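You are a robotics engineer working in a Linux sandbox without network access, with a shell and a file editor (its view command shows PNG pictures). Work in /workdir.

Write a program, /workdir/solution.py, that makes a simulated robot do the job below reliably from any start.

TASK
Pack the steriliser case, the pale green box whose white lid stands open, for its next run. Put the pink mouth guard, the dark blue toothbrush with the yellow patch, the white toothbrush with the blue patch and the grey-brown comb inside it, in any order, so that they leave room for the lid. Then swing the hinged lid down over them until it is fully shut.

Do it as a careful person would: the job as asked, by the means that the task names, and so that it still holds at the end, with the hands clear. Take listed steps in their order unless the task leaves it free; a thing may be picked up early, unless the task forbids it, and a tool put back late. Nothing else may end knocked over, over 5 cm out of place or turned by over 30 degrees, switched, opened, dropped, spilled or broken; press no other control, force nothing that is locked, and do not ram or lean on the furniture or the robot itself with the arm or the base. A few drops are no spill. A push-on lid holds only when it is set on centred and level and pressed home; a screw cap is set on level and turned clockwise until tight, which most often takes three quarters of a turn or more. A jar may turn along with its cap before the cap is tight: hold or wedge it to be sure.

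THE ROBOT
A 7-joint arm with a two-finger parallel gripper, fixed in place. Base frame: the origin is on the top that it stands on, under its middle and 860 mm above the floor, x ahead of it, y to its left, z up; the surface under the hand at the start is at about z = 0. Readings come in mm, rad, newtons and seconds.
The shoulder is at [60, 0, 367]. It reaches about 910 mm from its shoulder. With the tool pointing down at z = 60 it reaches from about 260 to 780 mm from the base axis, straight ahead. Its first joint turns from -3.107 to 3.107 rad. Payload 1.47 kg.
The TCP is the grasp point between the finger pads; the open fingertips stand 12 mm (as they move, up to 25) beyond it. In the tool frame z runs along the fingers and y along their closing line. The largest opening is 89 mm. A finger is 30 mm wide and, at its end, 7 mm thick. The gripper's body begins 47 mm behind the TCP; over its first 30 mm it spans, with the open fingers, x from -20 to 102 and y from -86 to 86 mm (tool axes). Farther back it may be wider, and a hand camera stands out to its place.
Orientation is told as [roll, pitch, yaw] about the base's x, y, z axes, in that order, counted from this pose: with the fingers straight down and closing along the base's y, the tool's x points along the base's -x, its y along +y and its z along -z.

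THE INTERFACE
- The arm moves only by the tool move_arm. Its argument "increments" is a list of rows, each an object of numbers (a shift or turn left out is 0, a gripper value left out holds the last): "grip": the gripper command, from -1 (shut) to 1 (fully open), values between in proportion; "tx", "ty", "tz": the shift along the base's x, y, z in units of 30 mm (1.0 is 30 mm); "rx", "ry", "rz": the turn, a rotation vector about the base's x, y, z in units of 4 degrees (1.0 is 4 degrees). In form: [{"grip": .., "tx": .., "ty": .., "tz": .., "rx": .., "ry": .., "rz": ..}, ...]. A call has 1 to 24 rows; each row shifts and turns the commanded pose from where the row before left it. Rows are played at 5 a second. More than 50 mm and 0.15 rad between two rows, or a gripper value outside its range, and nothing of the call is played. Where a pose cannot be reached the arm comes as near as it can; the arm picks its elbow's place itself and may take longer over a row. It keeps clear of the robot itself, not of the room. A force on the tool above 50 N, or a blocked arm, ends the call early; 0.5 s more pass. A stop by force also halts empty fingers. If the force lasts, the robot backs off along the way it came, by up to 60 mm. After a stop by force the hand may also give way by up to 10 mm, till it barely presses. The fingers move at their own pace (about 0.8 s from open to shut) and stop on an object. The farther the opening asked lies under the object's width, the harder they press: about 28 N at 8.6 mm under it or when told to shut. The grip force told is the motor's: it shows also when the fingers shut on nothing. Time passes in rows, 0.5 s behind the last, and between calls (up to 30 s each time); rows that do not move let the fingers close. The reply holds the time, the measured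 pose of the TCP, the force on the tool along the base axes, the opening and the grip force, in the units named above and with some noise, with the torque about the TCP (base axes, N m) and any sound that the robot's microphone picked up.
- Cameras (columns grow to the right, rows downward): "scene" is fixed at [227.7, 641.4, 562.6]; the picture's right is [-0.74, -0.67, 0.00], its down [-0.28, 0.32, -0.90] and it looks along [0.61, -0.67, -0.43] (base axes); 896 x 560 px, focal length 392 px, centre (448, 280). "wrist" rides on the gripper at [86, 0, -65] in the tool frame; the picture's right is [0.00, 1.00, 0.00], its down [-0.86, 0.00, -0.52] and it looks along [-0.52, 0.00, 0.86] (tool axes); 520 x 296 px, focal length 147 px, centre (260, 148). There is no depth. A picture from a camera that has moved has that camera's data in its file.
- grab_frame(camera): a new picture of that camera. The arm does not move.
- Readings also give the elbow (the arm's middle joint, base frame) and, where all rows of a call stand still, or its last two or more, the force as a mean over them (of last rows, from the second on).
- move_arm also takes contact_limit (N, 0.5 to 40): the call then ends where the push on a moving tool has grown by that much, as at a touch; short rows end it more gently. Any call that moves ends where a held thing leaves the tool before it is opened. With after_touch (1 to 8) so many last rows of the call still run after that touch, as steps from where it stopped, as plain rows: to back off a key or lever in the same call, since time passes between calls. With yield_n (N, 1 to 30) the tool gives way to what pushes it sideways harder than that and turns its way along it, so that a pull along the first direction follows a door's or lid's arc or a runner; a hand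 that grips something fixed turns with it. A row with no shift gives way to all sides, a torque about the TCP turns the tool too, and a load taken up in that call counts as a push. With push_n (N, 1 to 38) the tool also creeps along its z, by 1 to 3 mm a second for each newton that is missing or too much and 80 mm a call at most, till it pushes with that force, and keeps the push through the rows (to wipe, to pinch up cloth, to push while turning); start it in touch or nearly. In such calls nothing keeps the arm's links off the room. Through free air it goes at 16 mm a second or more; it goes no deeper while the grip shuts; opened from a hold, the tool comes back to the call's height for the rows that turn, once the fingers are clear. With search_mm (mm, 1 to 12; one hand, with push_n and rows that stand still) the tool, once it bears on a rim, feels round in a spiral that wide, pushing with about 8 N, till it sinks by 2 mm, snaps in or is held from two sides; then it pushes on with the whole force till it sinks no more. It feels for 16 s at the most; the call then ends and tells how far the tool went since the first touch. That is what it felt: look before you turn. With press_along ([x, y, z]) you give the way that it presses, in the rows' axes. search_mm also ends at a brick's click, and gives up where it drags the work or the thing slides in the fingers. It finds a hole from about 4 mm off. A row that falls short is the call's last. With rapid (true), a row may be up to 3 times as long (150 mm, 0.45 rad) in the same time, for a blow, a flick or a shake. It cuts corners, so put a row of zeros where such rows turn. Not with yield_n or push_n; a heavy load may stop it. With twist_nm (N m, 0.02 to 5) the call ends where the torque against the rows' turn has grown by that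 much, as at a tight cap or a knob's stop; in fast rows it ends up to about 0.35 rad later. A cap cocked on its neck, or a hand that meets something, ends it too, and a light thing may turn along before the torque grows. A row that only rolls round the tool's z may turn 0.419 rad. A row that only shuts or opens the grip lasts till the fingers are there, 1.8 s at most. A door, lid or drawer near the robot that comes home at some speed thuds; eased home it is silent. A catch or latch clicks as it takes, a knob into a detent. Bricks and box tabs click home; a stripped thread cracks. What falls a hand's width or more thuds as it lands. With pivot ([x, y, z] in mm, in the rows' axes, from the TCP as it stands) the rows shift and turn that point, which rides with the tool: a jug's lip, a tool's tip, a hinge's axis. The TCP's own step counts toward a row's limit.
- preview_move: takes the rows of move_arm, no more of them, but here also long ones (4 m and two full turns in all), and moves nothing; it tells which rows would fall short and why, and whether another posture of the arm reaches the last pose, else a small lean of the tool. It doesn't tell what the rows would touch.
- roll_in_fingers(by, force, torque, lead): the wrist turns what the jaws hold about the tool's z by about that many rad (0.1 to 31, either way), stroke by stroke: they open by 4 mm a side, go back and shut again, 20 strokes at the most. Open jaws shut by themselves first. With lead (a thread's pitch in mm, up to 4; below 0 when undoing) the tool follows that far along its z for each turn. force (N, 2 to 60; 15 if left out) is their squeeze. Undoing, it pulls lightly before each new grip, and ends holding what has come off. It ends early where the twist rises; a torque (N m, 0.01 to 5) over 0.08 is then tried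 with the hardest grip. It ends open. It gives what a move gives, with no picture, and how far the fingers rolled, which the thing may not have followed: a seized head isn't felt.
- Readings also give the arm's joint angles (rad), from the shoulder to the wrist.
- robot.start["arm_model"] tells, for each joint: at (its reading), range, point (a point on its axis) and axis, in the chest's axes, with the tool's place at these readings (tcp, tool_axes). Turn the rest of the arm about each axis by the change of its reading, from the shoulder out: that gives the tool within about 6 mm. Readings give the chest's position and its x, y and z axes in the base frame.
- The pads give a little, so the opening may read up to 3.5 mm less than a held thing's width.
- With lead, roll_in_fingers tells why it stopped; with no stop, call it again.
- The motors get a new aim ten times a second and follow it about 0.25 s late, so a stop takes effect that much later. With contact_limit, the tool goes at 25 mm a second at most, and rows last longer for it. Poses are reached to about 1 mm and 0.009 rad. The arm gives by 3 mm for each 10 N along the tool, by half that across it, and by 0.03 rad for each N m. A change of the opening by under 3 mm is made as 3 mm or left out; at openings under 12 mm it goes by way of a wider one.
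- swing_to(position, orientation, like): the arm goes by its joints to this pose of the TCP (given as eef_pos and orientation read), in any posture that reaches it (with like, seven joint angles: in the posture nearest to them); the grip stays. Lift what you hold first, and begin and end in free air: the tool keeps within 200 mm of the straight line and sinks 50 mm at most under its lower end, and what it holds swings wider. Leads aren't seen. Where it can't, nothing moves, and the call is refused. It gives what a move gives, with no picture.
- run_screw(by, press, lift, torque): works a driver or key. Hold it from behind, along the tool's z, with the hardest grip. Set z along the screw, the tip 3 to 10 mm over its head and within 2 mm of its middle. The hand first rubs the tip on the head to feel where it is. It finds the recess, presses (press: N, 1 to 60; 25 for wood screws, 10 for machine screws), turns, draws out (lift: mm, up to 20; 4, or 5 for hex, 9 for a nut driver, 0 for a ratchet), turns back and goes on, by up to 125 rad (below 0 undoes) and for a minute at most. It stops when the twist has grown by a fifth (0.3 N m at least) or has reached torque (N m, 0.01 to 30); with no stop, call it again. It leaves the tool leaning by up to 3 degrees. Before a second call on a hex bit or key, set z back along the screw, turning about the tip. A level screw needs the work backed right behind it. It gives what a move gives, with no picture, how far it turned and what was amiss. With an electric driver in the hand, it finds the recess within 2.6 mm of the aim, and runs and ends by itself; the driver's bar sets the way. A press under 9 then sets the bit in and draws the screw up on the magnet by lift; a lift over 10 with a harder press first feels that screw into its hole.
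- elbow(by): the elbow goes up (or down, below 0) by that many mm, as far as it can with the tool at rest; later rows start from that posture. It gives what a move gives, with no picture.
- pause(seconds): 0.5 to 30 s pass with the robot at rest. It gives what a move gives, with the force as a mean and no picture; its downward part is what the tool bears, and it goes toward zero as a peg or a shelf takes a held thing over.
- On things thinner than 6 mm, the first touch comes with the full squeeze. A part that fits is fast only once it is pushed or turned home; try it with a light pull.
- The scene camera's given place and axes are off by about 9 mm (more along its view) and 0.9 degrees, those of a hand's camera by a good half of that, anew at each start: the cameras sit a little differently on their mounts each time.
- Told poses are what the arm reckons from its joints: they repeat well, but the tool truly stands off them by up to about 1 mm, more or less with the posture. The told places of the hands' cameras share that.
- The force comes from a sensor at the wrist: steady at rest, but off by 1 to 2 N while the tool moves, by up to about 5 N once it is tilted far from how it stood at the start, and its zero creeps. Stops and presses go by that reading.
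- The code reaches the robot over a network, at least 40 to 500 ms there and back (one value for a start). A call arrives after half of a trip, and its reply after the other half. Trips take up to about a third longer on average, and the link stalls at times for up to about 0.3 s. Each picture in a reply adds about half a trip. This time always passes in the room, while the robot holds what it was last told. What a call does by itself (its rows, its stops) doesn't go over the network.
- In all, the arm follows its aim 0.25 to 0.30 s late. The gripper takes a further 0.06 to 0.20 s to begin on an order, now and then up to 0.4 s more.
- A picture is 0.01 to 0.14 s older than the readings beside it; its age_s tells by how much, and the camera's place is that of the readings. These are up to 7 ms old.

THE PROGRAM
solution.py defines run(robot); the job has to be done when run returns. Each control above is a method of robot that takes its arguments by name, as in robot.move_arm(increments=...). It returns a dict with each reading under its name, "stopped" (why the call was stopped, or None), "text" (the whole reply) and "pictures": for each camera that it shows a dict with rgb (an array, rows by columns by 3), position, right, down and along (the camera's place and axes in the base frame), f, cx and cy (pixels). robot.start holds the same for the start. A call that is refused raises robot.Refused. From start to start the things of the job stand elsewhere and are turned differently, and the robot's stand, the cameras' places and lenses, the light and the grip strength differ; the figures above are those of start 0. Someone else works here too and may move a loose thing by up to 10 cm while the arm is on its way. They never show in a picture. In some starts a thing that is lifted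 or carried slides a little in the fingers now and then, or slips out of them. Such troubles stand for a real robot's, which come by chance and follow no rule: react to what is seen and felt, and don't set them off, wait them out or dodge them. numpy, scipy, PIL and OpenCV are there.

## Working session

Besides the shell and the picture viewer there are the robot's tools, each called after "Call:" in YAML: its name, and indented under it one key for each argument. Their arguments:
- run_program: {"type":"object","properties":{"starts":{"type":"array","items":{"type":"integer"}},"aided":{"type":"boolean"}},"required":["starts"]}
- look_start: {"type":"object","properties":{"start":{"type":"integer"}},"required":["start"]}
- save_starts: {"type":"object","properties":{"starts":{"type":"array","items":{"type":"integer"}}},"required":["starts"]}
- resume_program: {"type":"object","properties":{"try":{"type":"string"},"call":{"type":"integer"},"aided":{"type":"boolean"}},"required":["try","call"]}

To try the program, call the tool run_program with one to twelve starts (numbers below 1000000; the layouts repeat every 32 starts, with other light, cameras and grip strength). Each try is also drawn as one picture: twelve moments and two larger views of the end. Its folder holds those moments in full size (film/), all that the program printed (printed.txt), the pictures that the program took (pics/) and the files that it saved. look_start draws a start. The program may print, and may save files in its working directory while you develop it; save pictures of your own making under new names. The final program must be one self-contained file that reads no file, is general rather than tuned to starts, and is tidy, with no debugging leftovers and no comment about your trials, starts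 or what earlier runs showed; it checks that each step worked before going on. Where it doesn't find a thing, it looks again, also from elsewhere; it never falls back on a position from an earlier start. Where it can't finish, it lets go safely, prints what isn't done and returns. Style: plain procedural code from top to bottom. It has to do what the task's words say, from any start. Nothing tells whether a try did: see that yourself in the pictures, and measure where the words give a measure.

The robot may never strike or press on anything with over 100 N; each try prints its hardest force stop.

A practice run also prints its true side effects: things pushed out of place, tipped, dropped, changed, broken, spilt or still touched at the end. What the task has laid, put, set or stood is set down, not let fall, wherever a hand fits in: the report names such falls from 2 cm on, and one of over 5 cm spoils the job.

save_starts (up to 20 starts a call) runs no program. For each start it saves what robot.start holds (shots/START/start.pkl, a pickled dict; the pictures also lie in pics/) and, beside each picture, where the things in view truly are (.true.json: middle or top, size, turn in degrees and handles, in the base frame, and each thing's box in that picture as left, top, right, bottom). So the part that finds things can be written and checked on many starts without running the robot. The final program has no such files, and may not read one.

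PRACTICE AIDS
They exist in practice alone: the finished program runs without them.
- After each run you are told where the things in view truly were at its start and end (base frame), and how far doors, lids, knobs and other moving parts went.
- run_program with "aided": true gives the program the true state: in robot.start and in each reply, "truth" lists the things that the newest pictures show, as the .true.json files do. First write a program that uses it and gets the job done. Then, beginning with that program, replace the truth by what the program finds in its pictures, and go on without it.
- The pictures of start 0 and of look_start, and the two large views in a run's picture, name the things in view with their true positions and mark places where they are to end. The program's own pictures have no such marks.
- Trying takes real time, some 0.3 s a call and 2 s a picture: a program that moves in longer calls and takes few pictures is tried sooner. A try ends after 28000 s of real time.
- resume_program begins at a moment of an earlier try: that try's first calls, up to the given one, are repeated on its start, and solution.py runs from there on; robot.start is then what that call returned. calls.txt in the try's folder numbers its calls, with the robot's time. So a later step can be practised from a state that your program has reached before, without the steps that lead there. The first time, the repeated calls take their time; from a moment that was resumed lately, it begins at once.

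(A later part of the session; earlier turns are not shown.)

```bash
cd /workdir && cat src/d_task.py
```

```text
# ---------------------------------------------------------------- picking a thing up

def grip_options(name, spare):
    """Ways to hold a thing, in its frame: (point, heading of the tool, width held, room to open, cost)."""
    options = []
    if name == "mouth guard":
        # Its outline is half an ellipse: one jaw takes the end of a leg, the other the far side of the arch.
        half, depth = THINGS[name]["half"][0], 2 * THINGS[name]["half"][1]
        for angle in np.arange(-60, 61, 15) * DEG:
            line = np.array([np.cos(angle), np.sin(angle)]) * (1 if angle >= 0 else -1)
            arch = line * [half ** 2, depth ** 2] / np.linalg.norm(line * [half, depth])
            end = np.array([-half * np.sign(line[0]), 0])
            width = (arch - end) @ line
            cost = np.interp(abs(angle) / DEG, [0, 30, 45, 60], [3, 0, 8, 30])
            options.append(((arch + end) / 2 - [0, depth / 2], angle + np.pi / 2, width, width + spare, cost))
        return options
    width = 2 * THINGS[name]["half"][1]
    balance, shifts = (0, (0, -20, 20, -40, 40)) if name == "comb" else (12, (0, -20, 15, 30, 45))
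    for shift, skew in itertools.product(shifts, np.array([0, -15, 15, -30, 30]) * DEG):
        room = width / np.cos(skew) + 30 * np.tan(abs(skew)) + spare
        options.append((np.array([balance + shift, 0.]), skew, width, room, 0.25 * abs(shift) + 0.6 * abs(skew) / DEG))
    return options


def grasp_choices(job, name):
    """Poses of the tool that hold the thing with the fingertips just off what it lies on, cheapest first."""
    pose = job["seen"][name]
    inside = within_walls(job, pose[0])
    yaw = np.arctan2(pose[1][1, 0], pose[1][0, 0])
    rolls = (0, -6, 6, -12, 12) if "toothbrush" in name or inside else (0, -3, 3)
    choices = []
    for point, heading, width, room, cost in grip_options(name, 11 if inside else 18):
        hand, under = hand_points(room), place_points(pose, [*point, 0])
        # Round a thing that lies on top of others the fingers reach deeper than its underside.
        depth = np.clip(local_points(job["case"]["pose"], under)[2] - FLOOR_Z if inside else under[2], -4, 10)
        for flip, pitch, roll in itertools.product((0, np.pi), range(-32, 33, 8), rolls):
            axes = tool_axes(yaw + heading + flip, pitch * DEG, roll * DEG)
            lift = 1 - depth + 15 * abs(axes[2, 0]) + (room / 2 + 7) * abs(axes[2, 1])
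            to_low_corner = axes[:, 0] * [1, 1, 0] * np.clip(28 * axes[2, 0], -10, 10)
            grasp = (under + lift * Z + to_low_corner - tip_reach(width) * axes[:, 2], axes)
            total = cost + max(0.3 * pitch, -0.5 * pitch) * max(1., width / 30) + abs(roll) * width / 20
            total += awkwardness(job, grasp) + 30 * times_failed(job, grasp) - 6 * is_over(job, grasp, 15)
            choices.append({"pose": grasp, "width": width, "room": room, "depth": depth, "hand": hand, "cost": total})
            choices[-1]["dev"] = (point.round().tolist(), round(heading / DEG), round(flip), pitch, roll)  # DEV
    return sorted(choices, key=lambda choice: choice["cost"])


def times_failed(job, pose):
    return sum(apart(failed, pose) < 25 for failed in job["failed"])


def is_over(job, pose, tolerance):
    return min(apart(job["aim"], sink(pose, job["aim"][0][2])) for sink in (backed_off, at_height)) < tolerance


def just_above(pose):
    return backed_off(pose, pose[0][2] + 30)


def plan_grasp(job, name):
    """The best grasp that leaves room for the hand, with a clear way to just above it."""
    loose = [thing_box(other, pose) for other, pose in job["seen"].items() if other != name]
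    clear = []
    for choice in grasp_choices(job, name):
        points = arm_points(job, choice["pose"], choice["hand"])
        gap = clearance(points, fixed_boxes(job))
        if gap > 1:
            choice["cost"] += 2.5 * max(0., 12 - gap) + 3 * max(0., 5 - clearance(points, loose))
            choice["cost"] += 20 * (not in_sight(job, just_above(choice["pose"]), job["seen"][name][0]))
            choice["dev"] += (round(gap),)  # DEV
            clear.append(choice)
        if len(clear) == 200:
            break
    for choice in sorted(clear, key=lambda choice: choice["cost"])[:40]:
        near = just_above(choice["pose"])
        ways = ([[near]] if is_over(job, near, 35) else []) + ways_over(job, near, (CLEAR_Z, TRAVEL_Z))
        choice["way"] = first_clear(job, ways, choice["hand"])
        if choice["way"]:
            print("  grasp", name, choice["dev"], round(choice["cost"], 1), "twist", round(twist_of(job, choice["pose"]) / DEG))  # DEV
            return choice
    print("  no grasp", name, len(clear))  # DEV
    return None


def approach(job, name):
    """Bring the open jaws just above the thing, looking from on high and again from there. Gives the grasp."""
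    for looks in range(8):
        grasp = plan_grasp(job, name)
        if grasp is None:
            return None
        way = grasp["way"]
        close = len(way) == 1 or apart(way[-2], job["aim"]) < 20
        job["stage"] = ("near " if close else "hover ") + name  # DEV
        set_grip(job, grasp["room"])
        if looks and apart(way[-1], job["aim"]) < 5 + 2 * looks:
            return grasp
        if not travel(job, way if close else way[:-1]):
            job["failed"].append(grasp["pose"])
        view = look(job)
        hidden = not in_sight(job, view["tool"], thing_points(name, job["seen"][name]))
        if note_thing(job, view, name)[0] <= 0 and not hidden:
            job["failed"].append(grasp["pose"])
            return None
        if not close:
            note_others(job, view)
    return None


def squared_up(name, pose):
    """A thing's pose in the tool's frame once the jaws have shut: they turn a straight thing in line with them."""
    if name == "mouth guard":
        return pose
    up, side = unit(pose[1][:, 2] * [1, 0, 1]), Y * np.sign(pose[1][1, 1])
    axes = np.column_stack([np.cross(side, up), side, up])
    return PAD - axes @ (local_points(pose, PAD) * [1, 0, 1]), axes


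def pick_up(job, name, grasp):
    """Go down round the thing, grip it and lift it a little. True if it is then in the hand."""
    job["stage"] = "grasp " + name  # DEV
    pose, z = grasp["pose"], grasp["pose"][0][2]
    if name in job["handled"]:
        touched = not move(job, [backed_off(pose, z + 24)], 3., contact_limit=3.5) or creep(job, pose)
        allowed = grasp["depth"] + 10
    else:
        touched = not move(job, [backed_off(pose, z + 20), pose], 3., contact_limit=4.5)
        allowed = 6
    if job["aim"][0][2] - z < allowed:
        if touched:
            # The fingertips move forward as the jaws shut.
            spare = 1.5 + max(0., tip_reach(grasp["width"]) - tip_reach(grasp["room"]))
            move(job, [backed_off(job["aim"], job["aim"][0][2] + spare)])
        job["handled"].add(name)
        job["laid"].discard(name)
        if abs(set_grip(job, 0.) - grasp["width"]) < 8:
            in_hand = squared_up(name, local_pose(job["aim"], job["seen"][name]))
            job["held"] = {"name": name, "pose": in_hand, "width": job["reply"]["width"], "from": job["aim"],
                           "lowest": 125., "blocked": []}
            move(job, [backed_off(pose, z + 40)], 8., contact_limit=10)
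            if job["held"]:
                return True
    job["failed"].append(pose)
    set_grip(job, grasp["room"])
    move(job, [backed_off(job["aim"], z + 40)], 15.)
    return False


def let_go(job):
    held, job["held"] = job["held"], None
    set_grip(job, held["width"] + 9)


def put_back(job):
    """Set the held thing down where it was taken from, or else on whatever is below it."""
    goal = job["held"]["from"]
    job["stage"] = "back"  # DEV
    if not carry(job, just_above(goal)):
        goal = at_height(job["aim"], goal[0][2])
    if job["held"]:
        move(job, [goal], 2., contact_limit=3)
    if job["held"]:
        let_go(job)
    move(job, [just_above(job["aim"])], 15.)


# ---------------------------------------------------------------- laying it in the case

def plan_release(job):
    """The pose, in the case's frame, that lays the held thing flat and near its place with room for the hand."""
    held, name = job["held"], job["held"]["name"]
    boxes = case_boxes({"pose": ORIGIN, "lid": job["case"]["lid"]})
    hand, body = hand_points(held["width"] + 8), thing_points(name, held["pose"])
    up = held["pose"][1][:, 2]
    headings = np.arange(-120, -59, 15) * DEG if name == "mouth guard" else (0., np.pi)
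    level = np.arctan2(up[0], -up[2])
    shifts = np.array(list(itertools.product((-12., 0., 12.), np.arange(-30., 31, 3), [0.])))
    best = (np.inf, None)
    for heading, share, roll in itertools.product(headings, (1, 0.6, 0.3), (0, -8, 8, -15, 15)):
        axes = tool_axes(heading, share * level, roll * DEG)
        points = body @ axes.T
        spot = np.array([*THINGS[name]["slot"], 0.]) - points.mean(axis=0)
        spot[2] = FLOOR_Z - min(points[:, 2].min(), (hand @ axes.T)[:, 2].min())
        spots = spot + shifts
        gap = clearance(spots[:, None] + hand @ axes.T, boxes)
        margin = ([105, 47] - np.abs(spots[:, None] + points)[..., :2]).min(axis=(1, 2))
        drop = spot[2] + points[:, 2].mean() - FLOOR_Z
        pose = in_case(job, (spot, axes))
        cost = np.linalg.norm(shifts, axis=1) + 4 * np.maximum(0, 8 - gap) + 4 * np.maximum(0, 8 - margin)
        cost += drop + 0.2 * abs(roll) + awkwardness(job, pose)
        cost += abs(twist_of(job, pose) - twist_of(job, job["aim"])) * (12 if within_walls(job, job["aim"][0]) else 2)
        for blocked in held["blocked"]:
            cost += 5 * np.maximum(0, 9 - np.linalg.norm((spots - blocked)[:, :2], axis=1))
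        if cost.min() < best[0]:
            best = (cost.min(), (spots[cost.argmin()], axes))
            dev = (round(heading / DEG), round(share * level / DEG), roll, spots[cost.argmin()].round().tolist(), round(gap[cost.argmin()]), round(margin[cost.argmin()]), round(drop))  # DEV
    print("  release", name, dev)  # DEV
    return best[1]


def over_release(job, release):
    """The pose over the case, clear of the rim and away from the lid, from which a thing is lowered."""
    return in_case(job, ([release[0][0], -25., release[0][2] + 85], release[1]))


def carry(job, goal):
    """Take the held thing to a pose, as low as there is room, or higher after a touch. True if it got there."""
    held = job["held"]
    ends = [(place_points(job["case"]["pose"], [x, -45, 0]), goal[1]) for x in (-225, 225)]
    detour = [min(ends, key=lambda end: apart(end, job["aim"]))]
    ways = ways_over(job, goal, (held["lowest"], CLEAR_Z, TRAVEL_Z + 10, TRAVEL_Z + 35), ([], detour))
    way = first_clear(job, ways, np.vstack([hand_points(held["width"]), thing_points(held["name"], held["pose"])]))
    print("  way", way and [pose[0].round().tolist() for pose in way])  # DEV
    if way and travel(job, way, 25.):
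        return True
    held["lowest"] = CLEAR_Z
    return False


def lower(job, release):
    """Lower the held thing till it touches. True if it is still held and rests at a height that makes sense."""
    job["stage"] = "lower " + job["held"]["name"]  # DEV
    z = release[0][2]
    pile = min(22, sum(THINGS[name]["height"] for name in job["laid"]))
    if move(job, [in_case(job, at_height(release, z + rise)) for rise in (70, pile + 12)], 5., contact_limit=3.5):
        creep(job, in_case(job, at_height(release, z - 9)))
    height = local_points(job["case"]["pose"], job["reply"]["eef_pos"])[2] - z
    print("  height", round(height, 1))  # DEV
    return bool(job["held"]) and height < pile + 15


def lay_in(job):
    """Carry the held thing over the case, see how it sits, lower it and let go. True if it was laid."""
    held, measured = job["held"], False
    for _ in range(8):
        job["stage"] = "carry " + held["name"]  # DEV
        if not (job["held"] and carry(job, over_release(job, plan_release(job)))):
            continue
        view = look(job)
        held["pose"] = fit_held(view, held["name"], held["pose"])
        report(job, held["name"], 0, place_pose(view["tool"], held["pose"]))  # DEV
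        if not measured and (held["blocked"] or case_has_moved(job, view)):
            measured = bool(find_case(job))
        release = plan_release(job)
        if apart(over_release(job, release), job["aim"]) > 40:
            continue
        laid = lower(job, release)
        if laid:
            let_go(job)
            job["laid"].add(held["name"])
        move(job, [in_case(job, at_height(release, release[0][2] + 70)), over_release(job, release)], 15.)
        if laid:
            return True
        held["blocked"].append(release[0])
    if job["held"]:
        put_back(job)
    return False


def lies_inside(job, name):
    """Whether the thing, as last seen, is in the case and below the lid."""
    if name not in job["seen"]:
        return False
    heights = local_points(job["case"]["pose"], thing_points(name, job["seen"][name]))[:, 2]
    return within_walls(job, job["seen"][name][0]) and heights.max() < HINGE[2]


def pack(job, name):
    """Bring one thing into the case. After a miss or a slip it is looked for, taken again and set down properly."""
    for attempt in range(6):
        if (attempt or name not in job["seen"]) and not find(job, name):
            break
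        if name in job["laid"] and lies_inside(job, name):
            return True
        grasp = approach(job, name)
        if grasp and pick_up(job, name, grasp) and lay_in(job):
            view = find_case(job)[-1]
            job["stage"] = "laid " + name  # DEV
            note_thing(job, view, name)
            if lies_inside(job, name):
                return True
        print("  RETRY", name)  # DEV
    return lies_inside(job, name)


# ---------------------------------------------------------------- shutting the lid

def jaws_round_lid(angle, heading):
    """The pose, in the case's frame, in which the lid's free edge leans on the inside of the front finger."""
    lean = max(0., 30 * DEG - angle)
    free_edge = HINGE + turn(-X * angle) @ [0, -LID_REACH, 0]
    return free_edge + turn(X * lean) @ [0, 25., tip_reach(50.) - 14], turn(X * lean) @ tool_axes(heading)


def lid_height(job, heading):
    """Feel with the shut fingers how high the top of the lid lies near its free edge; None if it isn't there."""
    def feeler(height):
        return in_case(job, ([0, -40., height + tip_reach(0.)], tool_axes(heading)))

    set_grip(job, 0.)
    if not travel(job, [at_height(feeler(95.), job["aim"][0][2]), feeler(95.)]) or not creep(job, feeler(RIM_Z)):
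        return None
    if local_points(job["case"]["pose"], job["aim"][0])[2] - tip_reach(0.) > SHUT_Z:
        move(job, [feeler(RIM_Z)], 1., contact_limit=5)
    return local_points(job["case"]["pose"], job["aim"][0])[2] - tip_reach(0.)


def shut_lid(job):
    """Take the lid's free edge loosely between the jaws and lead it down along its arc. True if it is then shut."""
    find_case(job)
    job["stage"] = "lid"  # DEV
    first = job["case"]["lid"] - 8 * DEG
    angles = np.interp(np.arange(72), [0, 16, 36, 71], [first, 45 * DEG, 7 * DEG, -1 * DEG])
    arcs = {heading: [in_case(job, jaws_round_lid(angle, heading)) for angle in angles] for heading in (0., np.pi)}
    heading = min(arcs, key=lambda heading: sum(awkwardness(job, pose) for pose in arcs[heading]))
    arc = arcs[heading]
    set_grip(job, 50.)
    if not go_over(job, at_height(arc[0], TRAVEL_Z)) or not move(job, arc[:1], 4., contact_limit=4):
        move(job, [at_height(job["aim"], TRAVEL_Z)], 15.)
        return False
    move(job, arc, contact_limit=8)
    position, axes = local_pose(job["case"]["pose"], job["aim"])
    move(job, [in_case(job, (position + [0, -14, 3], axes))], 3., contact_limit=8)
    move(job, [in_case(job, (position + [0, -25, 42], axes))], 15.)
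    height = lid_height(job, heading)
    print("  lid top", height)  # DEV
    move(job, [at_height(job["aim"], TRAVEL_Z)], 25.)
    return height is not None and height < SHUT_Z


# ---------------------------------------------------------------- the job

def run(robot):
    start = robot.start
    robot = spy(robot)  # DEV
    job = {
        "robot": robot, "reply": start, "aim": measured_pose(start),
        "shoulder": np.add(start["chest position"], start["arm_model"]["point"][1]),
        "mount": local_pose(measured_pose(start), camera_pose(start["pictures"]["wrist"])),
        "camera": (0., np.zeros(3)),  # how well the fingers matched, and how far the camera sits off its mount
        "case": None, "held": None,
        "seen": {}, "margin": {},  # each thing's last known pose, and how clearly it showed
        "handled": set(), "laid": set(),
        "failed": [],  # grasps that came to nothing
    }
    robot.job = job  # DEV
    missing, shut = list(THINGS), False
    try:
        ahead = bearing(job, job["aim"][0])
        any(swing_to(job, lookout(job, share * ahead, 440, pitch)) for share in (1, 0.8) for pitch in (10, 0))
        for view in find_case(job):
            note_others(job, view)
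        for name in 2 * list(THINGS):
            if name in missing and pack(job, name):
                missing.remove(name)
        shut = not missing and any(shut_lid(job) for _ in range(3))
    except (Unfinished, robot.Refused) as reason:
        print("Stopped:", reason)
        if job["held"]:
            put_back(job)
    go_over(job, at_height(job["aim"], TRAVEL_Z))
    set_grip(job, OPEN)
    for name in missing:
        print(f"Not done: the {name} is not in the case.")
    print("The case is packed and its lid is shut." if shut else "Not done: the lid is not shut.")
```

```bash
cd /workdir && cat src/c1_match.py
```

```text
# ---------------------------------------------------------------- what things look like
# A model is a list of cues. An edge cue is a line that should show as an edge. A band cue is a line that
# should have more of some quality than two lines beside it. A quality weighs log red, green, blue and grain.

RED, BLUE, YELLOW = np.array([1, -1, 0, 0]), np.array([-1, 0, 1, 0]), np.array([0, 1, -1, 0])
VIOLET, LIGHT, GRAIN = np.array([0.4, -1, 0.6, 0]), np.array([0.2, 0.3, 0.5, 0]), np.array([0, 0, 0, 1])


def edge(weight, *lines, gain=1.5):
    middles = np.vstack([(line[1:] + line[:-1]) / 2 for line in lines])
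    along = unit(np.vstack([np.diff(line, axis=0) for line in lines]))
    return {"weight": weight, "gain": gain, "points": [middles, middles + along]}


def band(weight, quality, middle, one_side, other_side, allowance=0.):
    return {"weight": weight, "quality": quality.astype(np.float32), "allowance": allowance,
            "points": np.broadcast_arrays(middle, one_side, other_side)}


def stripe(weight, quality, line, reach, allowance=0.):
    return band(weight, quality, line, line + reach * Y, line - reach * Y, allowance)


def along_x(first, last, y, z, count):
    return np.linspace((first, y, z), (last, y, z), count)


def both_sides(line):
    return line, line * [1, -1, 1]


def both_ends(line):
    return line, line * [-1, 1, 1]


def brush_model(end, handle, patch_on_handle, patch_on_ground):
    head, patch, butt = along_x(7 - end, 22 - end, 0, 7, 3), along_x(-11, 3, 0, 7, 4), along_x(end - 9, end - 4, 0, 6, 2)
    return [stripe(1, patch_on_ground, patch, 13),
            band(1, patch_on_handle, patch, (-31, 0, 6), (19, 0, 7)),
            stripe(1, handle, along_x(14, end - 12, 0, 7, 8), 12),
            stripe(0.4, handle, along_x(-50, -27, 0, 5, 4), 9),
            band(0.3, handle, butt, butt + 14 * X, butt + 14 * X),
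            band(0.12, 1.2 * GRAIN, head, (-end - 6, 4, 7), (-end - 6, -4, 7), allowance=0.5),
            edge(1, *both_sides(along_x(10, end - 12, 6, 6, 8)), *both_sides(along_x(-52, -24, 3.5, 5, 4)))]


def comb_model():
    teeth, tips = along_x(-57, 57, -4, 4, 12), np.vstack(both_ends(np.linspace((58, -9, 4), (58, 1, 4), 2)))
    beside = teeth + 26 * Y, teeth - 18 * Y
    beyond = (tips * [1.27, 1, 1],) * 2
    return [band(1.2, GRAIN / 1.6 - LIGHT / 0.6, teeth, *beside),
            band(0.8, GRAIN / 1.6 - LIGHT / 0.6, tips, *beyond),
            *[band(0.25, hue / 0.15, teeth, *beside, allowance=2.2) for hue in (RED, -RED, YELLOW, -YELLOW)],
            edge(1, *both_sides(along_x(-63, 63, 15, 4, 11))),
            edge(0.5, *both_ends(np.linspace((65, -14, 4), (65, 14, 4), 5))),
            edge(0.05, along_x(-63, 63, 6, 6, 9))]


def near_comb_model():
    """The comb from so near that its single teeth show."""
    teeth, tips = along_x(-58, 58, -11, 4, 12), np.vstack(both_ends(np.linspace((61, -9, 4), (61, 1, 4), 2)))
    return [edge(1.2, *[np.linspace(tooth - 3 * Y, tooth + 13 * Y, 3) for tooth in teeth], gain=3),
            edge(1.4, along_x(-63, 63, 15, 5, 11), along_x(-63, 63, 6, 6, 11), gain=3),
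            edge(0.5, *both_ends(np.linspace((65, 6, 5), (65, 14, 5), 3)), gain=3),
            band(0.7, 1.5 * GRAIN, teeth, teeth - 9 * Y, teeth - 9 * Y),
            band(0.5, 1.5 * GRAIN, tips, tips * [1.17, 1, 1], tips * [1.17, 1, 1])]


def arch(half, count, z=8.):
    angles = np.linspace(6, 174, count) * DEG
    return np.column_stack([half * np.cos(angles), (half + 12) * np.sin(angles) - 21, np.full(count, z)])


def guard_model():
    ends, crimson = arch(23.5, 2), RED / 0.35 - YELLOW / 0.7
    thirds = zip(*[np.split(arch(half, 15), 3) for half in (23.5, 37, 9)])
    return [*[band(0.8, crimson, *third) for third in thirds],
            band(0.5, crimson, ends, ends - 12 * Y, ends - 12 * Y),
            edge(1, arch(30, 15), arch(16.5, 9))]


def rim_line(inset):
    """The case's rim with its rounded corners, that far inside its outer edge."""
    angles = np.linspace(0, 90, 5) * DEG
    corner = CASE_HALF - 25 + (25 - inset) * np.column_stack([np.cos(angles), np.sin(angles)])
    quarter = np.vstack([corner[0] * [[1, 0], [1, 0.5]], corner, corner[-1] * [[0.75, 1], [0.5, 1], [0.25, 1], [0, 1]]])
    half = np.vstack([quarter, quarter[-2::-1] * [-1, 1]])
    return np.pad(np.vstack([half, half[-2::-1] * [1, -1]]), ((0, 0), (0, 1)), constant_values=RIM_Z)


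def case_model():
    tubes, ends = both_sides(along_x(-80, 80, TUBE_Y, TUBE_Z, 9)), np.vstack(both_sides(along_x(-85, 85, TUBE_Y, TUBE_Z, 2)))
    return [stripe(1.5, VIOLET / 0.15, np.vstack(tubes), 9),
            band(0.4, VIOLET / 0.15, ends, ends * [1.15, 1, 1], ends * [1.15, 1, 1]),
            band(0.5, -RED / 0.1, rim_line(3)[::2], rim_line(-7)[::2], rim_line(-7)[::2]),
            edge(1.5, rim_line(1)), edge(1, rim_line(WALL))]


def lid_model():
    side = np.linspace((CASE_HALF[0], -15, LID_THICK / 2), (CASE_HALF[0], 5 - LID_REACH, LID_THICK / 2), 9)
    return [edge(1, *both_ends(side)), *[edge(0.7, along_x(-105, 105, -LID_REACH, z, 13)) for z in (0, LID_THICK)]]


def fingers_model():
    """The outline of the open fingertips from the hand's camera, in the tool's frame."""
    lines = [((14, 51.5, 1), (14, 51.5, 10), 4), ((14, 51, 11), (14, 46.5, 11), 6),
             ((12, 45, 11), (-13, 45, 11), 9), ((-15, 45, 9), (-15, 45, -16), 9)]
    return [edge(1, *[side for line in lines for side in both_sides(np.linspace(*line))])]


TUBE_Y, TUBE_Z = 51., 53.
MODELS = {
    "comb": [comb_model(), near_comb_model()],
    "blue toothbrush": [brush_model(82, BLUE / 0.55 - LIGHT / 1.5, YELLOW / 0.8, YELLOW / 0.4)],
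    "white toothbrush": [brush_model(86, LIGHT / 0.3 + BLUE / 0.3, BLUE / 0.7 - LIGHT / 1.2, BLUE / 0.35)],
    "mouth guard": [guard_model()],
    "case": [case_model()],
    "lid": [lid_model()],
    "fingers": [fingers_model()],
}


# ---------------------------------------------------------------- matching models to pictures

def camera_pose(picture):
    return np.array(picture["position"], float), np.column_stack([picture[axis] for axis in ("right", "down", "along")])


def blur(image, sigma):
    return cv2.GaussianBlur(image, (0, 0), sigma)


def make_view(picture, correction):
    """A picture made ready for matching: its qualities, and its edges' directions from coarse to fine."""
    rgb = np.asarray(picture["rgb"], np.float32)
    down, right = np.gradient(blur(rgb, 0.7), axis=(0, 1))
    doubled = np.dstack([(down ** 2 - right ** 2).mean(axis=2), (-2 * right * down).mean(axis=2)])
    edges = doubled / (2.2 * blur((right ** 2 + down ** 2).mean(axis=2), 2.) + 6)[..., None]
    logs = np.log(rgb + 12)
    grey = logs.mean(axis=2)
    grain = np.log(blur(np.abs(grey - blur(grey, 1.3)), 1.2) + 0.01)
    return {"pose": place_pose(camera_pose(picture), (correction, np.eye(3))), "f": picture["f"],
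            "centre": np.float32([picture["cx"], picture["cy"]]) - 0.5, "free": np.ones(grey.shape, np.float32),
            "qualities": np.dstack([blur(logs, 0.6), grain]),
            "edges": [blur(edges, 3.5) * 2.6, blur(edges, 1.7) * 1.7, blur(edges, 0.7) * 1.15]}


def pixels_of(view, points):
    """Where points, given in the camera's frame, fall in its picture."""
    return (points[..., :2] * (view["f"] / np.maximum(points[..., 2:], 1.)) + view["centre"]).astype(np.float32)


def sample(image, pixels):
    return cv2.remap(image, pixels, None, cv2.INTER_LINEAR)


def hiding(view, boxes):
    """The view with those parts of its picture left out that the boxes cover."""
    free = view["free"].copy()
    for pose, low, high in boxes:
        points = local_points(view["pose"], place_points(pose, box_points(low, high, 30.)))
        if (points[:, 2] > 10).any():
            cv2.fillConvexPoly(free, cv2.convexHull(np.int32(pixels_of(view, points[points[:, 2] > 10]).round())), 0.)
    return dict(view, free=free)


def without_hand(view, tool, opening):
    gap, tip = opening / 2 - 1, tip_reach(opening)
    parts = [((-16, gap, tip - 42), (16, gap + 12, tip)), ((-16, gap + 4, -60), (16, gap + 40, tip - 42)),
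             ((-20, 0, -60), (22, 50, -41))]
    return hiding(view, [((tool[0], tool[1] * [1, side, 1]), low, high) for side in (1, -1) for low, high in parts])


def cue_fit(view, cue, origins, axes, level):
    """How well one cue holds at each of many poses, given in the camera's frame."""
    first, *others = [pixels_of(view, origins + np.float32(points) @ axes) for points in cue["points"]]
    free = np.min([sample(view["free"], pixels) for pixels in (first, *others)], axis=0)
    if "quality" in cue:
        middle, *sides = [sample(view["qualities"], pixels) @ cue["quality"] for pixels in (first, *others)]
        fit = np.tanh(cue["allowance"] + middle - np.maximum(*sides))
    else:
        (u, v), field = np.moveaxis(others[0] - first, 2, 0), sample(view["edges"][level], first)
        fit = np.tanh(cue["gain"] * (field[..., 0] * (u * u - v * v) + field[..., 1] * 2 * u * v) / (u * u + v * v + 1e-9))
    # What is hidden counts a little, as a poor fit.
    return np.average(free * np.maximum(fit, -0.5) + 0.25 * (1 - free), axis=1, weights=0.3 + 0.7 * free)


def match(view, name, poses, level):
    """How well a thing's best model fits the view at each of many poses: near 0 for chance, near 1 for a full fit."""
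    origins = local_points(view["pose"], poses[0]).astype(np.float32)[:, None]
    axes = (poses[1].transpose(0, 2, 1) @ view["pose"][1]).astype(np.float32)
    scores = []
    for model in MODELS[name]:
        misses = [(1 - cue_fit(view, cue, origins, axes, level)) ** 2 for cue in model]
        scores.append(1 - np.sqrt(np.average(misses, axis=0, weights=[cue["weight"] for cue in model])))
        if len(origins) == 1 and scores[-1] == max(scores): view["parts"] = [round(1 - float(m[0]) ** .5, 2) for m in misses]  # DEV
    return np.max(scores, axis=0)


def poses_of(states):
    """A state is x, y, z, yaw, pitch, roll and, for the case, the lid's angle."""
    return states[..., :3], Rotation.from_euler("ZYX", states[..., 3:6]).as_matrix()


def state_of(pose):
    return np.r_[pose[0], Rotation.from_matrix(pose[1]).as_euler("ZYX")]


def climb(rate, states, moves, rounds=18, tries=70):
    """Improve the states by random mixes of the moves, ever smaller. Gives (score, state), best first."""
    random = np.random.default_rng(0)
    states = np.array(states, float)
    for done in np.arange(rounds) / rounds:
        size = (len(states), tries, len(moves))
        mix = random.normal(size=size) * (random.random(size) < 0.6) * 0.04 ** done
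        mix[:, 0] = 0
        trials = states[:, None] + mix @ moves
        scores = rate(trials.reshape(-1, states.shape[1]), int(3 * done)).reshape(-1, tries)
        states = trials[np.arange(len(states)), scores.argmax(axis=1)]
    return sorted(zip(scores.max(axis=1), states), key=score_of, reverse=True)


def likely_states(view, name, z, count=14):
    """Rough level poses at the height z: the model is turned about each spot that looks like its first cue."""
    cue = MODELS[name][0][0]
    anchors = cue["points"][0][1::3]
    steps = np.arange(-600., 600, 3)
    grid = np.dstack([*np.meshgrid(steps, steps), np.full((len(steps),) * 2, z + anchors[0, 2])])
    grid += place_points(view["pose"], 400 * Z) * [1, 1, 0]
    pixels = pixels_of(view, local_points(view["pose"], grid))
    free, quality = sample(view["free"], pixels), sample(view["qualities"] @ cue["quality"], pixels)
    free = np.float32(free > 0.99)
    peak = free * (blur(quality * free, 1.6) / (blur(free, 1.6) + 1e-4) - blur(quality * free, 7) / (blur(free, 7) + 1e-4))
    peak *= peak == cv2.dilate(peak, np.ones((11, 11)))
    spots = grid.reshape(-1, 3)[np.argsort(-peak.ravel())[:min(100, 240 // len(anchors))]]
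    yaws = np.arange(0, 360, 6) * DEG
    turned = np.array([np.r_[-turn(Z * yaw) @ anchor, yaw, 0, 0] for yaw in yaws for anchor in anchors])
    states = np.pad(spots, ((0, 0), (0, 3)))[:, None] + turned
    scores = match(view, name, poses_of(states.reshape(-1, 6)), 1).reshape(len(spots), -1)
    best = states[np.arange(len(spots)), scores.argmax(axis=1)]
    return best[np.argsort(-scores.max(axis=1))[:count]]


def camera_correction(start, picture):
    """How far the hand's camera sits off its stated place, from where the open fingers show in two pictures."""
    first = start["pictures"]["wrist"]
    view = make_view(dict(first, rgb=np.maximum(first["rgb"], picture["rgb"])), np.zeros(3))
    tool = measured_pose(start)

    def rate(shifts, level):
        return match(view, "fingers", (tool[0] - shifts @ view["pose"][1].T, np.tile(tool[1], (len(shifts), 1, 1))), level)

    shifts = np.array(list(itertools.product(range(-12, 13, 2), range(-12, 13, 2), range(-27, 28, 3))))
    return climb(rate, shifts[np.argsort(-rate(shifts, 1))[:8]], 1.5 * np.eye(3))[0]


def fit_case(view, states, moves):
    """The best (score, case) near the states. The case rests on the counter, though perhaps tilted by its cord."""
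    def rate(states, level):
        states[:, 2] = np.abs(states[:, 4:6]) @ (CASE_HALF - 10)
        origins, axes = poses_of(states)
        lids = origins + axes @ HINGE, axes @ Rotation.from_rotvec(-states[:, 6:] * X).as_matrix()
        return (0.75 * match(view, "case", (origins, axes), level) + 0.25 * match(view, "lid", lids, level)
                - 0.002 * states[:, 2])

    best = [state for _, state in climb(rate, states, moves, 12, 50)[:3]]
    score, state = climb(lambda states, _: rate(states, 2), best, moves / 2, 30)[0]
    return score, {"state": state, "pose": poses_of(state), "lid": state[6]}


def search_case(view, known):
    """The best (score, case) anywhere in the view, with the hinge tried on either side."""
    rough = [np.r_[state, 101 * DEG] for state in likely_states(view, "case", 0., 6)] + [case["state"] for case in known]
    states = [state + flip * np.eye(7)[3] for state in rough for flip in (0, np.pi)]
    return fit_case(view, states, np.diag([9., 9., 0., 5 * DEG, 1.5 * DEG, 1 * DEG, 5 * DEG]))


def fit_thing(view, name, states, ground, aslant):
    """(score, state) near each of the states. Only with aslant may the thing lean or lie above the ground."""
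    def rate(states, level):
        states[:, 2] = np.maximum(states[:, 2], ground + 0.8 * np.abs(states[:, 4:6]) @ THINGS[name]["half"])
        slant = np.abs(states[:, 4:6]).sum(axis=1) * THINGS[name]["half"][0]
        return match(view, name, poses_of(states), level) - 0.02 * np.log1p((states[:, 2] - ground + slant) / 8)

    moves = np.diag([7., 7., 0., 7 * DEG, 0., 0.])[[0, 1, 3]]
    fits = climb(rate, states, moves)
    tilts = np.eye(6)[4:] * 6 * DEG * unit(np.array(THINGS[name]["half"]))[:, None]
    for _, state in fits[:4] if aslant else []:
        nearer = np.r_[12 * unit(view["pose"][0] - state[:3]), 0, 0, 0]
        leaning = [state + rise * nearer + pitch * tilts[0] for rise, pitch in ((0, 0), (1, -1), (1, 1), (3, -3), (3, 3))]
        fits += climb(rate, leaning, np.vstack([moves / 2, nearer, tilts]), 30, 50)
    return fits


def fit_held(view, name, pose):
    """The pose, in the tool's frame, of a held thing that may have slid along the pads or tipped between them."""
    def poses(states):
        turns = Rotation.from_rotvec(states[..., 2:] * Y).as_matrix()
        return PAD + turns @ (pose[0] - PAD) + states[..., :2] @ [np.cross(pose[1][:, 2], Y), Y], turns @ pose[1]

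    def rate(states, level):
        return match(view, name, place_pose(view["tool"], poses(states)), level) - np.abs(states) @ [0.0025, 0.005, 0.5]

    return poses(climb(rate, [(slide, 0, 0) for slide in range(-30, 31, 10)], np.diag([5, 1, 4 * DEG]))[0][1])
```

```bash
cd /workdir && cat src/c2_see.py; cat lg.sh; cat plug.py; ls runs | tail -30
```

```text
# ---------------------------------------------------------------- looking for things

def look(job):
    """A new view from the hand's camera. The first ones with open jaws also tell where the camera truly sits."""
    picture = job["robot"].grab_frame(camera="wrist")["pictures"]["wrist"]
    if job["camera"][0] < 0.72 and job["reply"]["width"] > OPEN - 2:
        job["camera"] = max(job["camera"], camera_correction(job["robot"].start, picture), key=score_of)
        print("  camera", np.round(job["camera"][0], 2), job["camera"][1].round(1))  # DEV
    tool = place_pose(camera_pose(picture), local_pose(job["mount"], ORIGIN))
    return dict(without_hand(make_view(picture, job["camera"][1]), tool, job["reply"]["width"]), tool=tool)


def sight(job, view, name):
    """The likeliest (margin, pose) of a thing in the view; with a margin above 0 it counts as seen.

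    A thing lies flat on the counter until it has been handled. After that it may lie aslant, in the case
    or on top of something, most likely near where it last was.
    """
    known, handled = job["seen"].get(name), name in job["handled"]
    shown = hiding(view, fixed_boxes(job))
    counter = hiding(shown, [(job["case"]["pose"], (*-CASE_HALF, 0), (*CASE_HALF, RIM_Z))])
    floor = place_points(job["case"]["pose"], FLOOR_Z * Z)[2]
    grounds = [(0., counter), (floor, dict(view, free=shown["free"] - counter["free"])), (RIM_Z, view)]
    sights = []
    for ground, part in grounds if handled else grounds[:1]:
        states = list(likely_states(part, name, ground))
        for aside, flip in itertools.product((-20, 0, 20), (0, np.pi)) if known else []:
            guess = place_pose(known, (aside * Y, turn(Z * flip)))
            states.append(state_of(at_height(guess, ground)) * [1, 1, 1, 1, 0, 0])
        for score, state in fit_thing(part, name, states, ground, handled):
            inside = within_walls(job, state[:3])
            score += 0.08 * inside if ground == floor * inside else -0.05
            if handled:
                score += 0.11 * np.exp(-np.sum((state[:2] - known[0][:2]) ** 2) / 130 ** 2)
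            sights.append((score - THINGS[name]["sure"], poses_of(state)))
    return max(sights, key=score_of)


def note_thing(job, view, name):
    """Note where the view shows the thing, if it does. Gives the likeliest (margin, pose) either way."""
    margin, pose = sight(job, view, name)
    report(job, name, margin, pose)  # DEV
    if margin > 0:
        job["seen"][name], job["margin"][name] = pose, margin
    return margin, pose


def note_others(job, view):
    """Note the things still untouched that the view shows about as clearly as any view before."""
    for name in set(THINGS) - job["handled"]:
        margin, pose = sight(job, view, name)
        if margin > max(0., job["margin"].get(name, 0.) - 0.05):
            if name not in job["seen"] or apart(pose, job["seen"][name]) > 25: report(job, name, margin, pose)  # DEV
            job["seen"][name], job["margin"][name] = pose, margin


def lookout(job, angle, radius, pitch):
    return job["shoulder"] * [1, 1, 0] + turn(Z * angle) @ [radius, 0, 290], tool_axes(angle, pitch * DEG)


def lookouts(job):
    """High poses from which the whole counter shows: a middle ring first, then an inner and an outer one."""
    here = bearing(job, job["aim"][0]) / DEG
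    rings = [(440, 24, (-66, -22, 22, 66)), (280, 5, (-88, -44, 0, 44, 88)), (540, 5, (-80, -40, 0, 40, 80))]
    return [lookout(job, angle * DEG, radius, pitch)
            for radius, pitch, angles in rings for angle in sorted(angles, key=lambda angle: abs(angle - here))]


def close_looks(job, point):
    """Poses that look down on a point from different sides, the best first."""
    def cost(pose):
        cramped = clearance(arm_points(job, pose, hand_points(OPEN)), fixed_boxes(job)) < 20
        return awkwardness(job, pose) + 300 * cramped + 60 * (not in_sight(job, pose, spot)) + apart(pose, (spot, pose[1])) / 5

    spot = np.array([*point[:2], FLOOR_Z])
    sides = [[backed_off((spot, tool_axes(bearing(job, spot) + twist * DEG, pitch * DEG)), z)
              for pitch in (0, -15, 15, -30) for z in (CLEAR_Z, TRAVEL_Z)] for twist in (0, -60, 60, -120, 120)]
    return sorted((min(side, key=cost) for side in sides), key=cost)


def find(job, name):
    """Look from above where the thing last was, then from the lookouts, and closely at whatever resembles it."""
    job["stage"] = "lost " + name  # DEV
    queue = (close_looks(job, job["seen"][name][0])[:3] if name in job["seen"] else []) + lookouts(job)
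    hunches = []
    while queue:
        if not go_over(job, queue.pop(0)):
            continue
        set_grip(job, OPEN)
        view = look(job)
        note_others(job, view)
        margin, (spot, _) = note_thing(job, view, name)
        if margin > 0:
            return True
        if margin > -0.09 and len(hunches) < 5 and all(np.linalg.norm(spot - hunch) > 70 for hunch in hunches):
            hunches.append(spot)
            queue.insert(0, close_looks(job, spot)[0])
    return False


def measure_case(job):
    """Measure the open case from straight above. Gives that view, or None if the case doesn't show there."""
    job["stage"] = "case"  # DEV
    for along in (0., 40., -40.):
        above = [in_case(job, ([along, -10., TRAVEL_Z], tool_axes(heading))) for heading in (0, np.pi)]
        if go_over(job, min(above, key=lambda pose: awkwardness(job, pose) + apart(pose, job["aim"]) / 30)):
            if not job["held"]:
                set_grip(job, OPEN)
            view = look(job)
            score, case = search_case(view, [job["case"]])
            report_case(job, score, case)  # DEV
            if score > 0.48:
                shift, job["case"] = np.linalg.norm(case["pose"][0] - job["case"]["pose"][0]), case
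                if shift < 40:
                    return view
    return None


def find_case(job):
    """Look round for the case and measure it. Gives the views that were taken, the one from above last."""
    view = job["case"] and measure_case(job)
    views, queue = [], [at_height(job["aim"], 290.)] + lookouts(job)
    while not view:
        if not queue:
            raise Unfinished("the open case doesn't show from anywhere")
        job["stage"] = "survey"  # DEV
        if go_over(job, queue.pop(0)):
            views.append(look(job))
            score, case = search_case(views[-1], [])
            report_case(job, score, case)  # DEV
            if score > 0.42:
                job["case"] = case
                view = measure_case(job)
    return views + [view]


def case_has_moved(job, view):
    score, case = fit_case(view, [job["case"]["state"]] * 3, np.diag([7., 7., 0., 3 * DEG, 0., 0., 0.]))
    print("  case check", round(score, 2), round(apart(case["pose"], job["case"]["pose"]), 1))  # DEV
    return score < 0.22 or apart(case["pose"], job["case"]["pose"]) > 10


# lg.sh run pattern [grep opts]
d=$(ls -d /workdir/runs/$1); p=$2; shift; shift
grep -E "$@" "$p" $d/log.txt | sed 's/ q\[[^]]*\]//; s/toothbrush/tb/; s/mouth guard/guard/; s/, /,/g; s/stopped in row//' | cut -c1-150
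from tl import *
for d in sys.argv[1:]:
    last=None; print(d)
    for i,l in enumerate(looks('runs/'+d)):
        T={t['name']:t for t in l['truth']}
        if 'UV steriliser plug' in T:
            p=T['UV steriliser plug']; v=(p['centre'],p['tilt'],T.get('UV steriliser cord',{}).get('centre'),[T.get('UV steriliser',{}).get(k) for k in('centre','yaw')],T.get('UV steriliser lid',{}).get('now'))
            print(' ',i,int(l['clock']),l['stage'],v if v!=last else ''); last=v
            if p['tilt']>40: break
008_start6
008_start7
009_start33
009_start34
009_start35
009_start38
009_start40
009_start41
009_start43
009_start44
009_start49
009_start57
009_start59
009_start60
010_start44
011_start44
012_start44
013_start44
014_start64
014_start65
014_start66
014_start70
014_start76
014_start77
014_start85
014_start89
014_start90
014_start91
014_start93
014_start95
```

```bash
cd /workdir && sh lg.sh 014_start95 "see#|grasp|release|height|RETRY|camera|slipped|lid top" | head -120
```

```text
  camera 0.87 [ 1.6 -2.5 -5.2]
  see#0 survey: case 0.63 [429,-161,1] [187.6,0.3,-0.0,99.9] err [-2,0,1] -0.2
  see#1 case: case 0.62 [427,-161,0] [187.4,0.0,0.0,100.9] err [-1,0,0] 0.8
  see#1 case: comb 0.16 [627,98,3] [-142,0,0] err [-4,3,0] t0
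  see#1 case: blue tb 0.18 [497,-51,6] [-2,0,0] err [5,-2,0] t90
  see#1 case: guard 0.09 [246,92,6] [31,0,0] err [10,-4,0] t0
  see#1 case: white tb 0.08 [462,12,6] [-1,0,0] err [3,-1,0] t90
  grasp comb ([0.0,0.0],0,3,0,0,147) 0.5 twist 28
  see#2 hover: comb 0.11 [623,98,3] [-142,0,0] err [-1,1,0] t0
  grasp comb ([0.0,0.0],0,3,0,0,146) -5.5 twist 28
  see#3 near: comb 0.06 [650,43,3] [-141,0,0] err [-1,-4,0] t0
  grasp comb ([0.0,0.0],0,3,0,0,118) 0.6 twist 35
  see#4 hover: comb 0.09 [658,23,3] [-141,0,0] err [1,1,0] t0
  grasp comb ([0.0,0.0],0,3,0,0,113) 0.6 twist 37
  see#5 near: comb 0.10 [656,24,3] [-141,0,0] err [2,0,0] t0
  grasp comb ([0.0,0.0],0,3,0,0,112) -5.4 twist 37
   t42 grasp comb p[657,24,25] e0.7 w48.4 F[0.2,-0.2,-0.1]  
   t43 grasp comb p[657,24,26] e0.4 w30.0 F[0.2,-0.3,0.0]  
   t46 grasp comb p[656,24,65] e0.5 w30.0 F[0.0,-0.2,0.0]  
  release comb (180,0,0,[-0.0,-7.0,44.0],5,25,3)
  see#6 carry: comb 0.00 [426,-135,106] [-172,0,0] err [0,-1,0] t0
  release comb (180,0,0,[1.0,-7.0,44.0],5,25,3)
  height 0.0
  see#7 case: case 0.61 [427,-161,0] [187.4,0.0,0.0,100.8] err [-1,0,0] 0.7
  see#7 laid: comb 0.16 [429,-156,23] [-174,0,0] err [-2,2,2] t0
  grasp blue tb ([12.0,0.0],0,0,0,-12,5) 24.4 twist 6
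  see#8 hover: blue tb 0.35 [494,-53,6] [-1,0,0] err [2,-4,0] t90
  grasp blue tb ([12.0,0.0],0,0,0,-12,2) 25.9 twist 5
  see#9 near: blue tb 0.30 [493,-53,6] [-1,0,0] err [1,-4,0] t90
  grasp blue tb ([12.0,0.0],0,0,0,-12,2) 25.8 twist 6
   t101 grasp blue tb p[506,-47,32] e2.3 w30.0 F[0.4,-0.3,0.5]  TOUCH
   t102 grasp blue tb p[505,-46,34] e1.0 w30.0 F[0.0,-0.2,0.3]  
   t103 grasp blue tb p[506,-46,35] e1.3 w0.0 F[1.4,-0.7,2.7]  
   t105 grasp blue tb p[505,-47,34] e0.6 w30.0 F[0.2,-0.4,0.1]  
   t106 grasp blue tb p[504,-39,70] e1.2 w30.0 F[-0.2,-0.5,0.3]  
  RETRY blue tb
  see#10 lost: blue tb 0.43 [493,-53,6] [-1,0,0] err [0,-4,0] t90
  grasp blue tb ([-8.0,0.0],0,0,8,-12,5) 31.2 twist 5
  see#11 hover: blue tb 0.44 [494,-53,6] [-1,0,0] err [1,-4,0] t90
  grasp blue tb ([-8.0,0.0],0,0,8,-12,6) 24.7 twist 5
  see#12 near: blue tb 0.42 [493,-53,6] [-1,0,0] err [0,-4,0] t90
  grasp blue tb ([-8.0,0.0],0,0,8,-12,5) 25.6 twist 4
   t130 grasp blue tb p[483,-43,56] e1.1 w29.6 F[-0.3,-0.4,0.4]  
   t135 grasp blue tb p[485,-46,39] e1.2 w29.6 F[-0.1,-0.5,0.3]  
   t139 grasp blue tb p[486,-47,30] e2.1 w29.6 F[0.1,-0.7,0.4]  TOUCH
   t140 grasp blue tb p[485,-47,32] e0.8 w29.6 F[-0.3,-0.7,0.0]  
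   t142 grasp blue tb p[486,-47,35] e3.4 w0.0 F[-1.0,-1.1,7.9]  
   t144 grasp blue tb p[486,-47,35] e3.6 w30.0 F[-0.1,-0.8,0.3]  
   t145 grasp blue tb p[479,-39,72] e0.7 w30.0 F[0.0,-0.6,-0.2]  
  RETRY blue tb
  see#13 lost: blue tb 0.43 [495,-53,6] [-2,0,0] err [1,-3,0] t90
  grasp blue tb ([57.0,0.0],15,0,0,-6,9) 31.0 twist 19
  see#14 hover: blue tb 0.45 [495,-52,6] [-3,0,0] err [1,-2,0] t90
  grasp blue tb ([57.0,0.0],15,0,0,-6,9) 25.3 twist 18
  see#15 near: blue tb 0.14 [495,-57,6] [-4,0,0] err [2,-6,0] t90
  grasp blue tb ([57.0,0.0],15,0,0,-6,9) 26.9 twist 18
   t168 grasp blue tb p[551,-56,53] e0.8 w38.4 F[0.1,-0.3,0.6]  
   t173 grasp blue tb p[551,-57,42] e5.7 w38.4 F[0.3,-0.5,0.2]  TOUCH
   t176 grasp blue tb p[551,-57,33] e4.2 w38.4 F[0.4,-0.2,0.5]  TOUCH
   t178 grasp blue tb p[552,-58,29] e0.5 w38.4 F[-0.1,-0.2,0.5]  
   t180 grasp blue tb p[552,-58,29] e0.2 w11.2 F[0.2,-0.2,0.6]  
   t182 grasp blue tb p[551,-53,68] e0.4 w11.2 F[0.2,-0.4,0.4]  
  release blue tb (180,0,-8,[-57.0,7.0,47.0],7,22,7)
  see#16 carry: blue tb 0.00 [430,-137,113] [7,4,-8] err [8,-3,4] t90
  release blue tb (180,2,-8,[-51.0,5.0,48.0],8,22,9)
  height 8.7
  see#17 case: case 0.62 [428,-164,0] [187.1,0.0,0.1,99.7] err [-2,3,0] -0.5
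  see#17 laid: blue tb 0.44 [425,-170,31] [7,-6,0] err [3,-3,1] t90
  grasp white tb ([12.0,0.0],0,0,0,0,34) 0.1 twist -3
  see#18 hover: white tb 0.17 [459,10,6] [-1,0,0] err [0,-3,0] t90
  grasp white tb ([12.0,0.0],0,0,0,0,32) -6.0 twist -2
  see#19 near: white tb 0.18 [459,11,6] [-1,0,0] err [0,-2,0] t90
  grasp white tb ([12.0,0.0],0,0,0,0,33) -6.0 twist -3
   t227 grasp white tb p[471,11,26] e0.2 w30.0 F[-0.3,0.0,0.2]  
   t228 grasp white tb p[471,11,26] e0.2 w11.6 F[-0.3,-0.1,0.4]  
   t231 grasp white tb p[471,11,66] e0.4 w11.6 F[-0.1,-0.3,0.0]  
  release white tb (180,0,0,[-12.0,-12.0,44.0],8,19,6)
  see#20 carry: white tb 0.00 [426,-141,109] [7,1,0] err [0,-4,1] t90
  release white tb (180,1,0,[-12.0,-13.0,45.0],8,19,7)
  height 7.3
  see#21 case: case 0.62 [427,-162,0] [187.2,0.0,0.3,101.1] err [-1,1,0] 0.8
  see#21 laid: white tb 0.36 [425,-151,24] [6,0,0] err [-1,-4,-6] t90
  grasp guard ([-3.0,-8.0],120,0,16,0,23) 11.8 twist 131
  see#22 hover: guard 0.24 [237,89,6] [42,0,0] err [1,-1,0] t0
  grasp guard ([-3.0,-8.0],120,0,16,0,19) 7.1 twist 137
  see#23 near: guard 0.18 [236,90,6] [38,0,0] err [1,-1,0] t0
  grasp guard ([-3.0,-8.0],120,0,16,0,19) 5.8 twist 133
   t280 grasp guard p[236,82,26] e1.0 w76.8 F[-0.2,-0.1,0.7]  
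   t282 grasp guard p[236,82,26] e0.4 w59.1 F[0.1,0.1,0.6]  
   t285 grasp guard p[247,78,66] e0.2 w59.1 F[-0.2,0.1,0.2]  
  release guard (-90,5,0,[32.0,-1.0,50.0],14,13,12)
  see#24 carry: guard 0.00 [400,-137,114] [-23,-6,-10] err [1,2,0] t12
  release guard (-90,5,0,[33.0,2.0,51.0],11,13,12)
  height 11.9
  see#25 case: case 0.62 [427,-162,1] [187.2,0.0,0.6,101.4] err [-1,1,1] 1.0
  see#25 laid: guard 0.42 [396,-169,25] [-23,0,0] err [-4,-4,-13] t9
  see#26 case: case 0.62 [427,-162,1] [187.0,0.0,0.5,101.0] err [-1,1,1] 0.6
  lid top 80.52260055117895
```

```bash
cd /workdir && ./py plug.py 014_start66 014_start76 014_start89 014_start64 | cut -c1-170 | head -60; sh lg.sh 014_start66 "release|lower comb|carry comb|height|case" | head -30
```

```text
014_start66
  0 5 survey ([423.0, 45.0, 22.0], 3, [448.0, 86.0, 19.0], [[457.0, 161.0, 38.0], 128.0], 104.3)
  1 9 case 
  4 54 carry comb 
  5 71 case ([377.0, 34.0, 29.0], 158, [449.0, 83.0, 18.0], [[458.0, 162.0, 38.0], 129.0], 105.0)
014_start76
  0 6 survey ([422.0, -4.0, 22.0], 7, [446.0, 34.0, 19.0], [[458.0, 109.0, 38.0], 127.0], 103.7)
  1 10 case 
  4 60 carry comb 
  5 79 case ([371.0, -16.0, 29.0], 155, [445.0, 30.0, 17.0], [[457.0, 109.0, 38.0], 127.0], 105.0)
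014_start89
  1 9 survey ([-51.0, -617.0, 22.0], 2, None, [[77.0, -485.0, 38.0], -131.0], 103.0)
  2 12 case ([-51.0, -617.0, 22.0], 2, [61.0, -586.0, 13.0], [[77.0, -485.0, 38.0], -131.0], 103.0)
  5 62 carry comb ([-51.0, -617.0, 22.0], 2, None, [[77.0, -485.0, 38.0], -131.0], 103.0)
  6 79 case ([-50.0, -617.0, 22.0], 2, [61.0, -586.0, 13.0], [[77.0, -485.0, 38.0], -131.0], 105.0)
  9 124 carry blue toothbrush 
  10 143 case ([-50.0, -617.0, 22.0], 2, [61.0, -586.0, 13.0], [[77.0, -485.0, 38.0], -132.0], 105.0)
  13 184 carry white toothbrush 
  14 205 case ([-50.0, -617.0, 22.0], 1, [61.0, -586.0, 13.0], [[77.0, -485.0, 38.0], -131.0], 105.0)
  17 255 carry mouth guard 
  18 276 case 
  19 280 case 
014_start64
  1 9 case ([500.0, -477.0, 21.0], 5, [577.0, -391.0, 12.0], [[535.0, -299.0, 38.0], -96.0], 103.5)
  5 63 carry comb 
  6 81 case ([500.0, -477.0, 21.0], 5, [577.0, -391.0, 12.0], [[536.0, -299.0, 38.0], -96.0], 105.0)
  8 98 near blue toothbrush ([500.0, -477.0, 21.0], 5, None, [[536.0, -299.0, 38.0], -96.0], 105.0)
  9 122 carry blue toothbrush ([500.0, -477.0, 21.0], 5, [577.0, -391.0, 12.0], [[536.0, -299.0, 38.0], -96.0], 105.0)
  10 143 case ([500.0, -477.0, 21.0], 5, [577.0, -391.0, 12.0], [[535.0, -299.0, 38.0], -96.0], 105.0)
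  13 181 carry white toothbrush 
  14 202 case ([500.0, -477.0, 21.0], 5, [577.0, -391.0, 12.0], [[536.0, -299.0, 38.0], -96.0], 105.0)
  18 249 carry mouth guard 
  19 269 case 
  20 272 case 
  see#0 survey: case 0.66 [454,160,2] [488.2,1.2,-0.4,104.2] err [2,3,0] -0.1
   t9 case p[458,170,267] e0.6 w88.8 F[0.1,-0.4,-0.2]  
  see#1 case: case 0.65 [455,164,2] [127.8,0.5,0.9,105.9] err [3,-1,-1] 1.6
  see#1 case: blue tb 0.21 [381,311,6] [44,0,0] err [-4,-1,0] t90
  see#1 case: guard 0.19 [232,388,6] [-46,0,0] err [-5,-4,0] t0
  see#1 case: comb 0.17 [384,563,3] [-106,0,0] err [4,-4,0] t0
  see#1 case: guard 0.19 [233,394,6] [-30,0,0] err [-8,4,0] t0
  release comb (180,0,0,[0.0,-7.0,43.0],5,25,3)
   t38 carry comb p[386,561,129] e1.2 w30.0 F[0.3,-0.3,-0.8]  
   t49 carry comb p[449,292,130] e0.7 w30.0 F[0.0,0.0,0.2]  
   t55 carry comb p[476,181,131] e1.1 w30.0 F[0.5,0.1,0.1]  
  case check 0.5 1.9
  release comb (180,0,0,[4.0,-7.0,43.0],5,25,3)
   t60 lower comb p[459,171,58] e1.4 w30.0 F[0.3,0.0,0.1]  
   t64 lower comb p[459,171,47] e5.9 w30.0 F[0.4,-0.3,0.5]  TOUCH
   t65 lower comb p[459,171,46] e10.3 w30.0 F[0.1,0.0,0.6]  TOUCH
  height 1.3
   t66 lower comb p[459,170,46] e0.9 w38.9 F[0.1,0.0,0.0]  
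   t68 lower comb p[474,184,130] e0.8 w38.9 F[0.4,-0.2,-0.1]  
   t70 case p[465,174,266] e0.5 w38.9 F[0.8,0.1,-0.1]  
   t72 case p[465,174,266] e0.5 w88.8 F[0.6,-0.1,-0.4]  
  see#5 case: case 0.65 [458,166,0] [488.6,0.0,-0.4,104.8] err [3,-2,-3] -0.2
  release blue tb (180,0,-8,[-57.0,7.0,47.0],9,22,7)
  case check 0.55 3.5
  release blue tb (180,1,-8,[-57.0,8.0,47.0],8,22,7)
  height 8.1
   t129 case p[464,170,265] e1.1 w19.5 F[0.4,0.0,0.1]  
   t130 case p[464,171,265] e0.4 w88.8 F[0.3,0.0,0.3]  
  see#9 case: case 0.63 [457,165,0] [488.6,0.1,-0.0,104.9] err [3,-2,-3] -0.1
  release white tb (180,0,0,[-12.0,-12.0,44.0],8,19,6)
```

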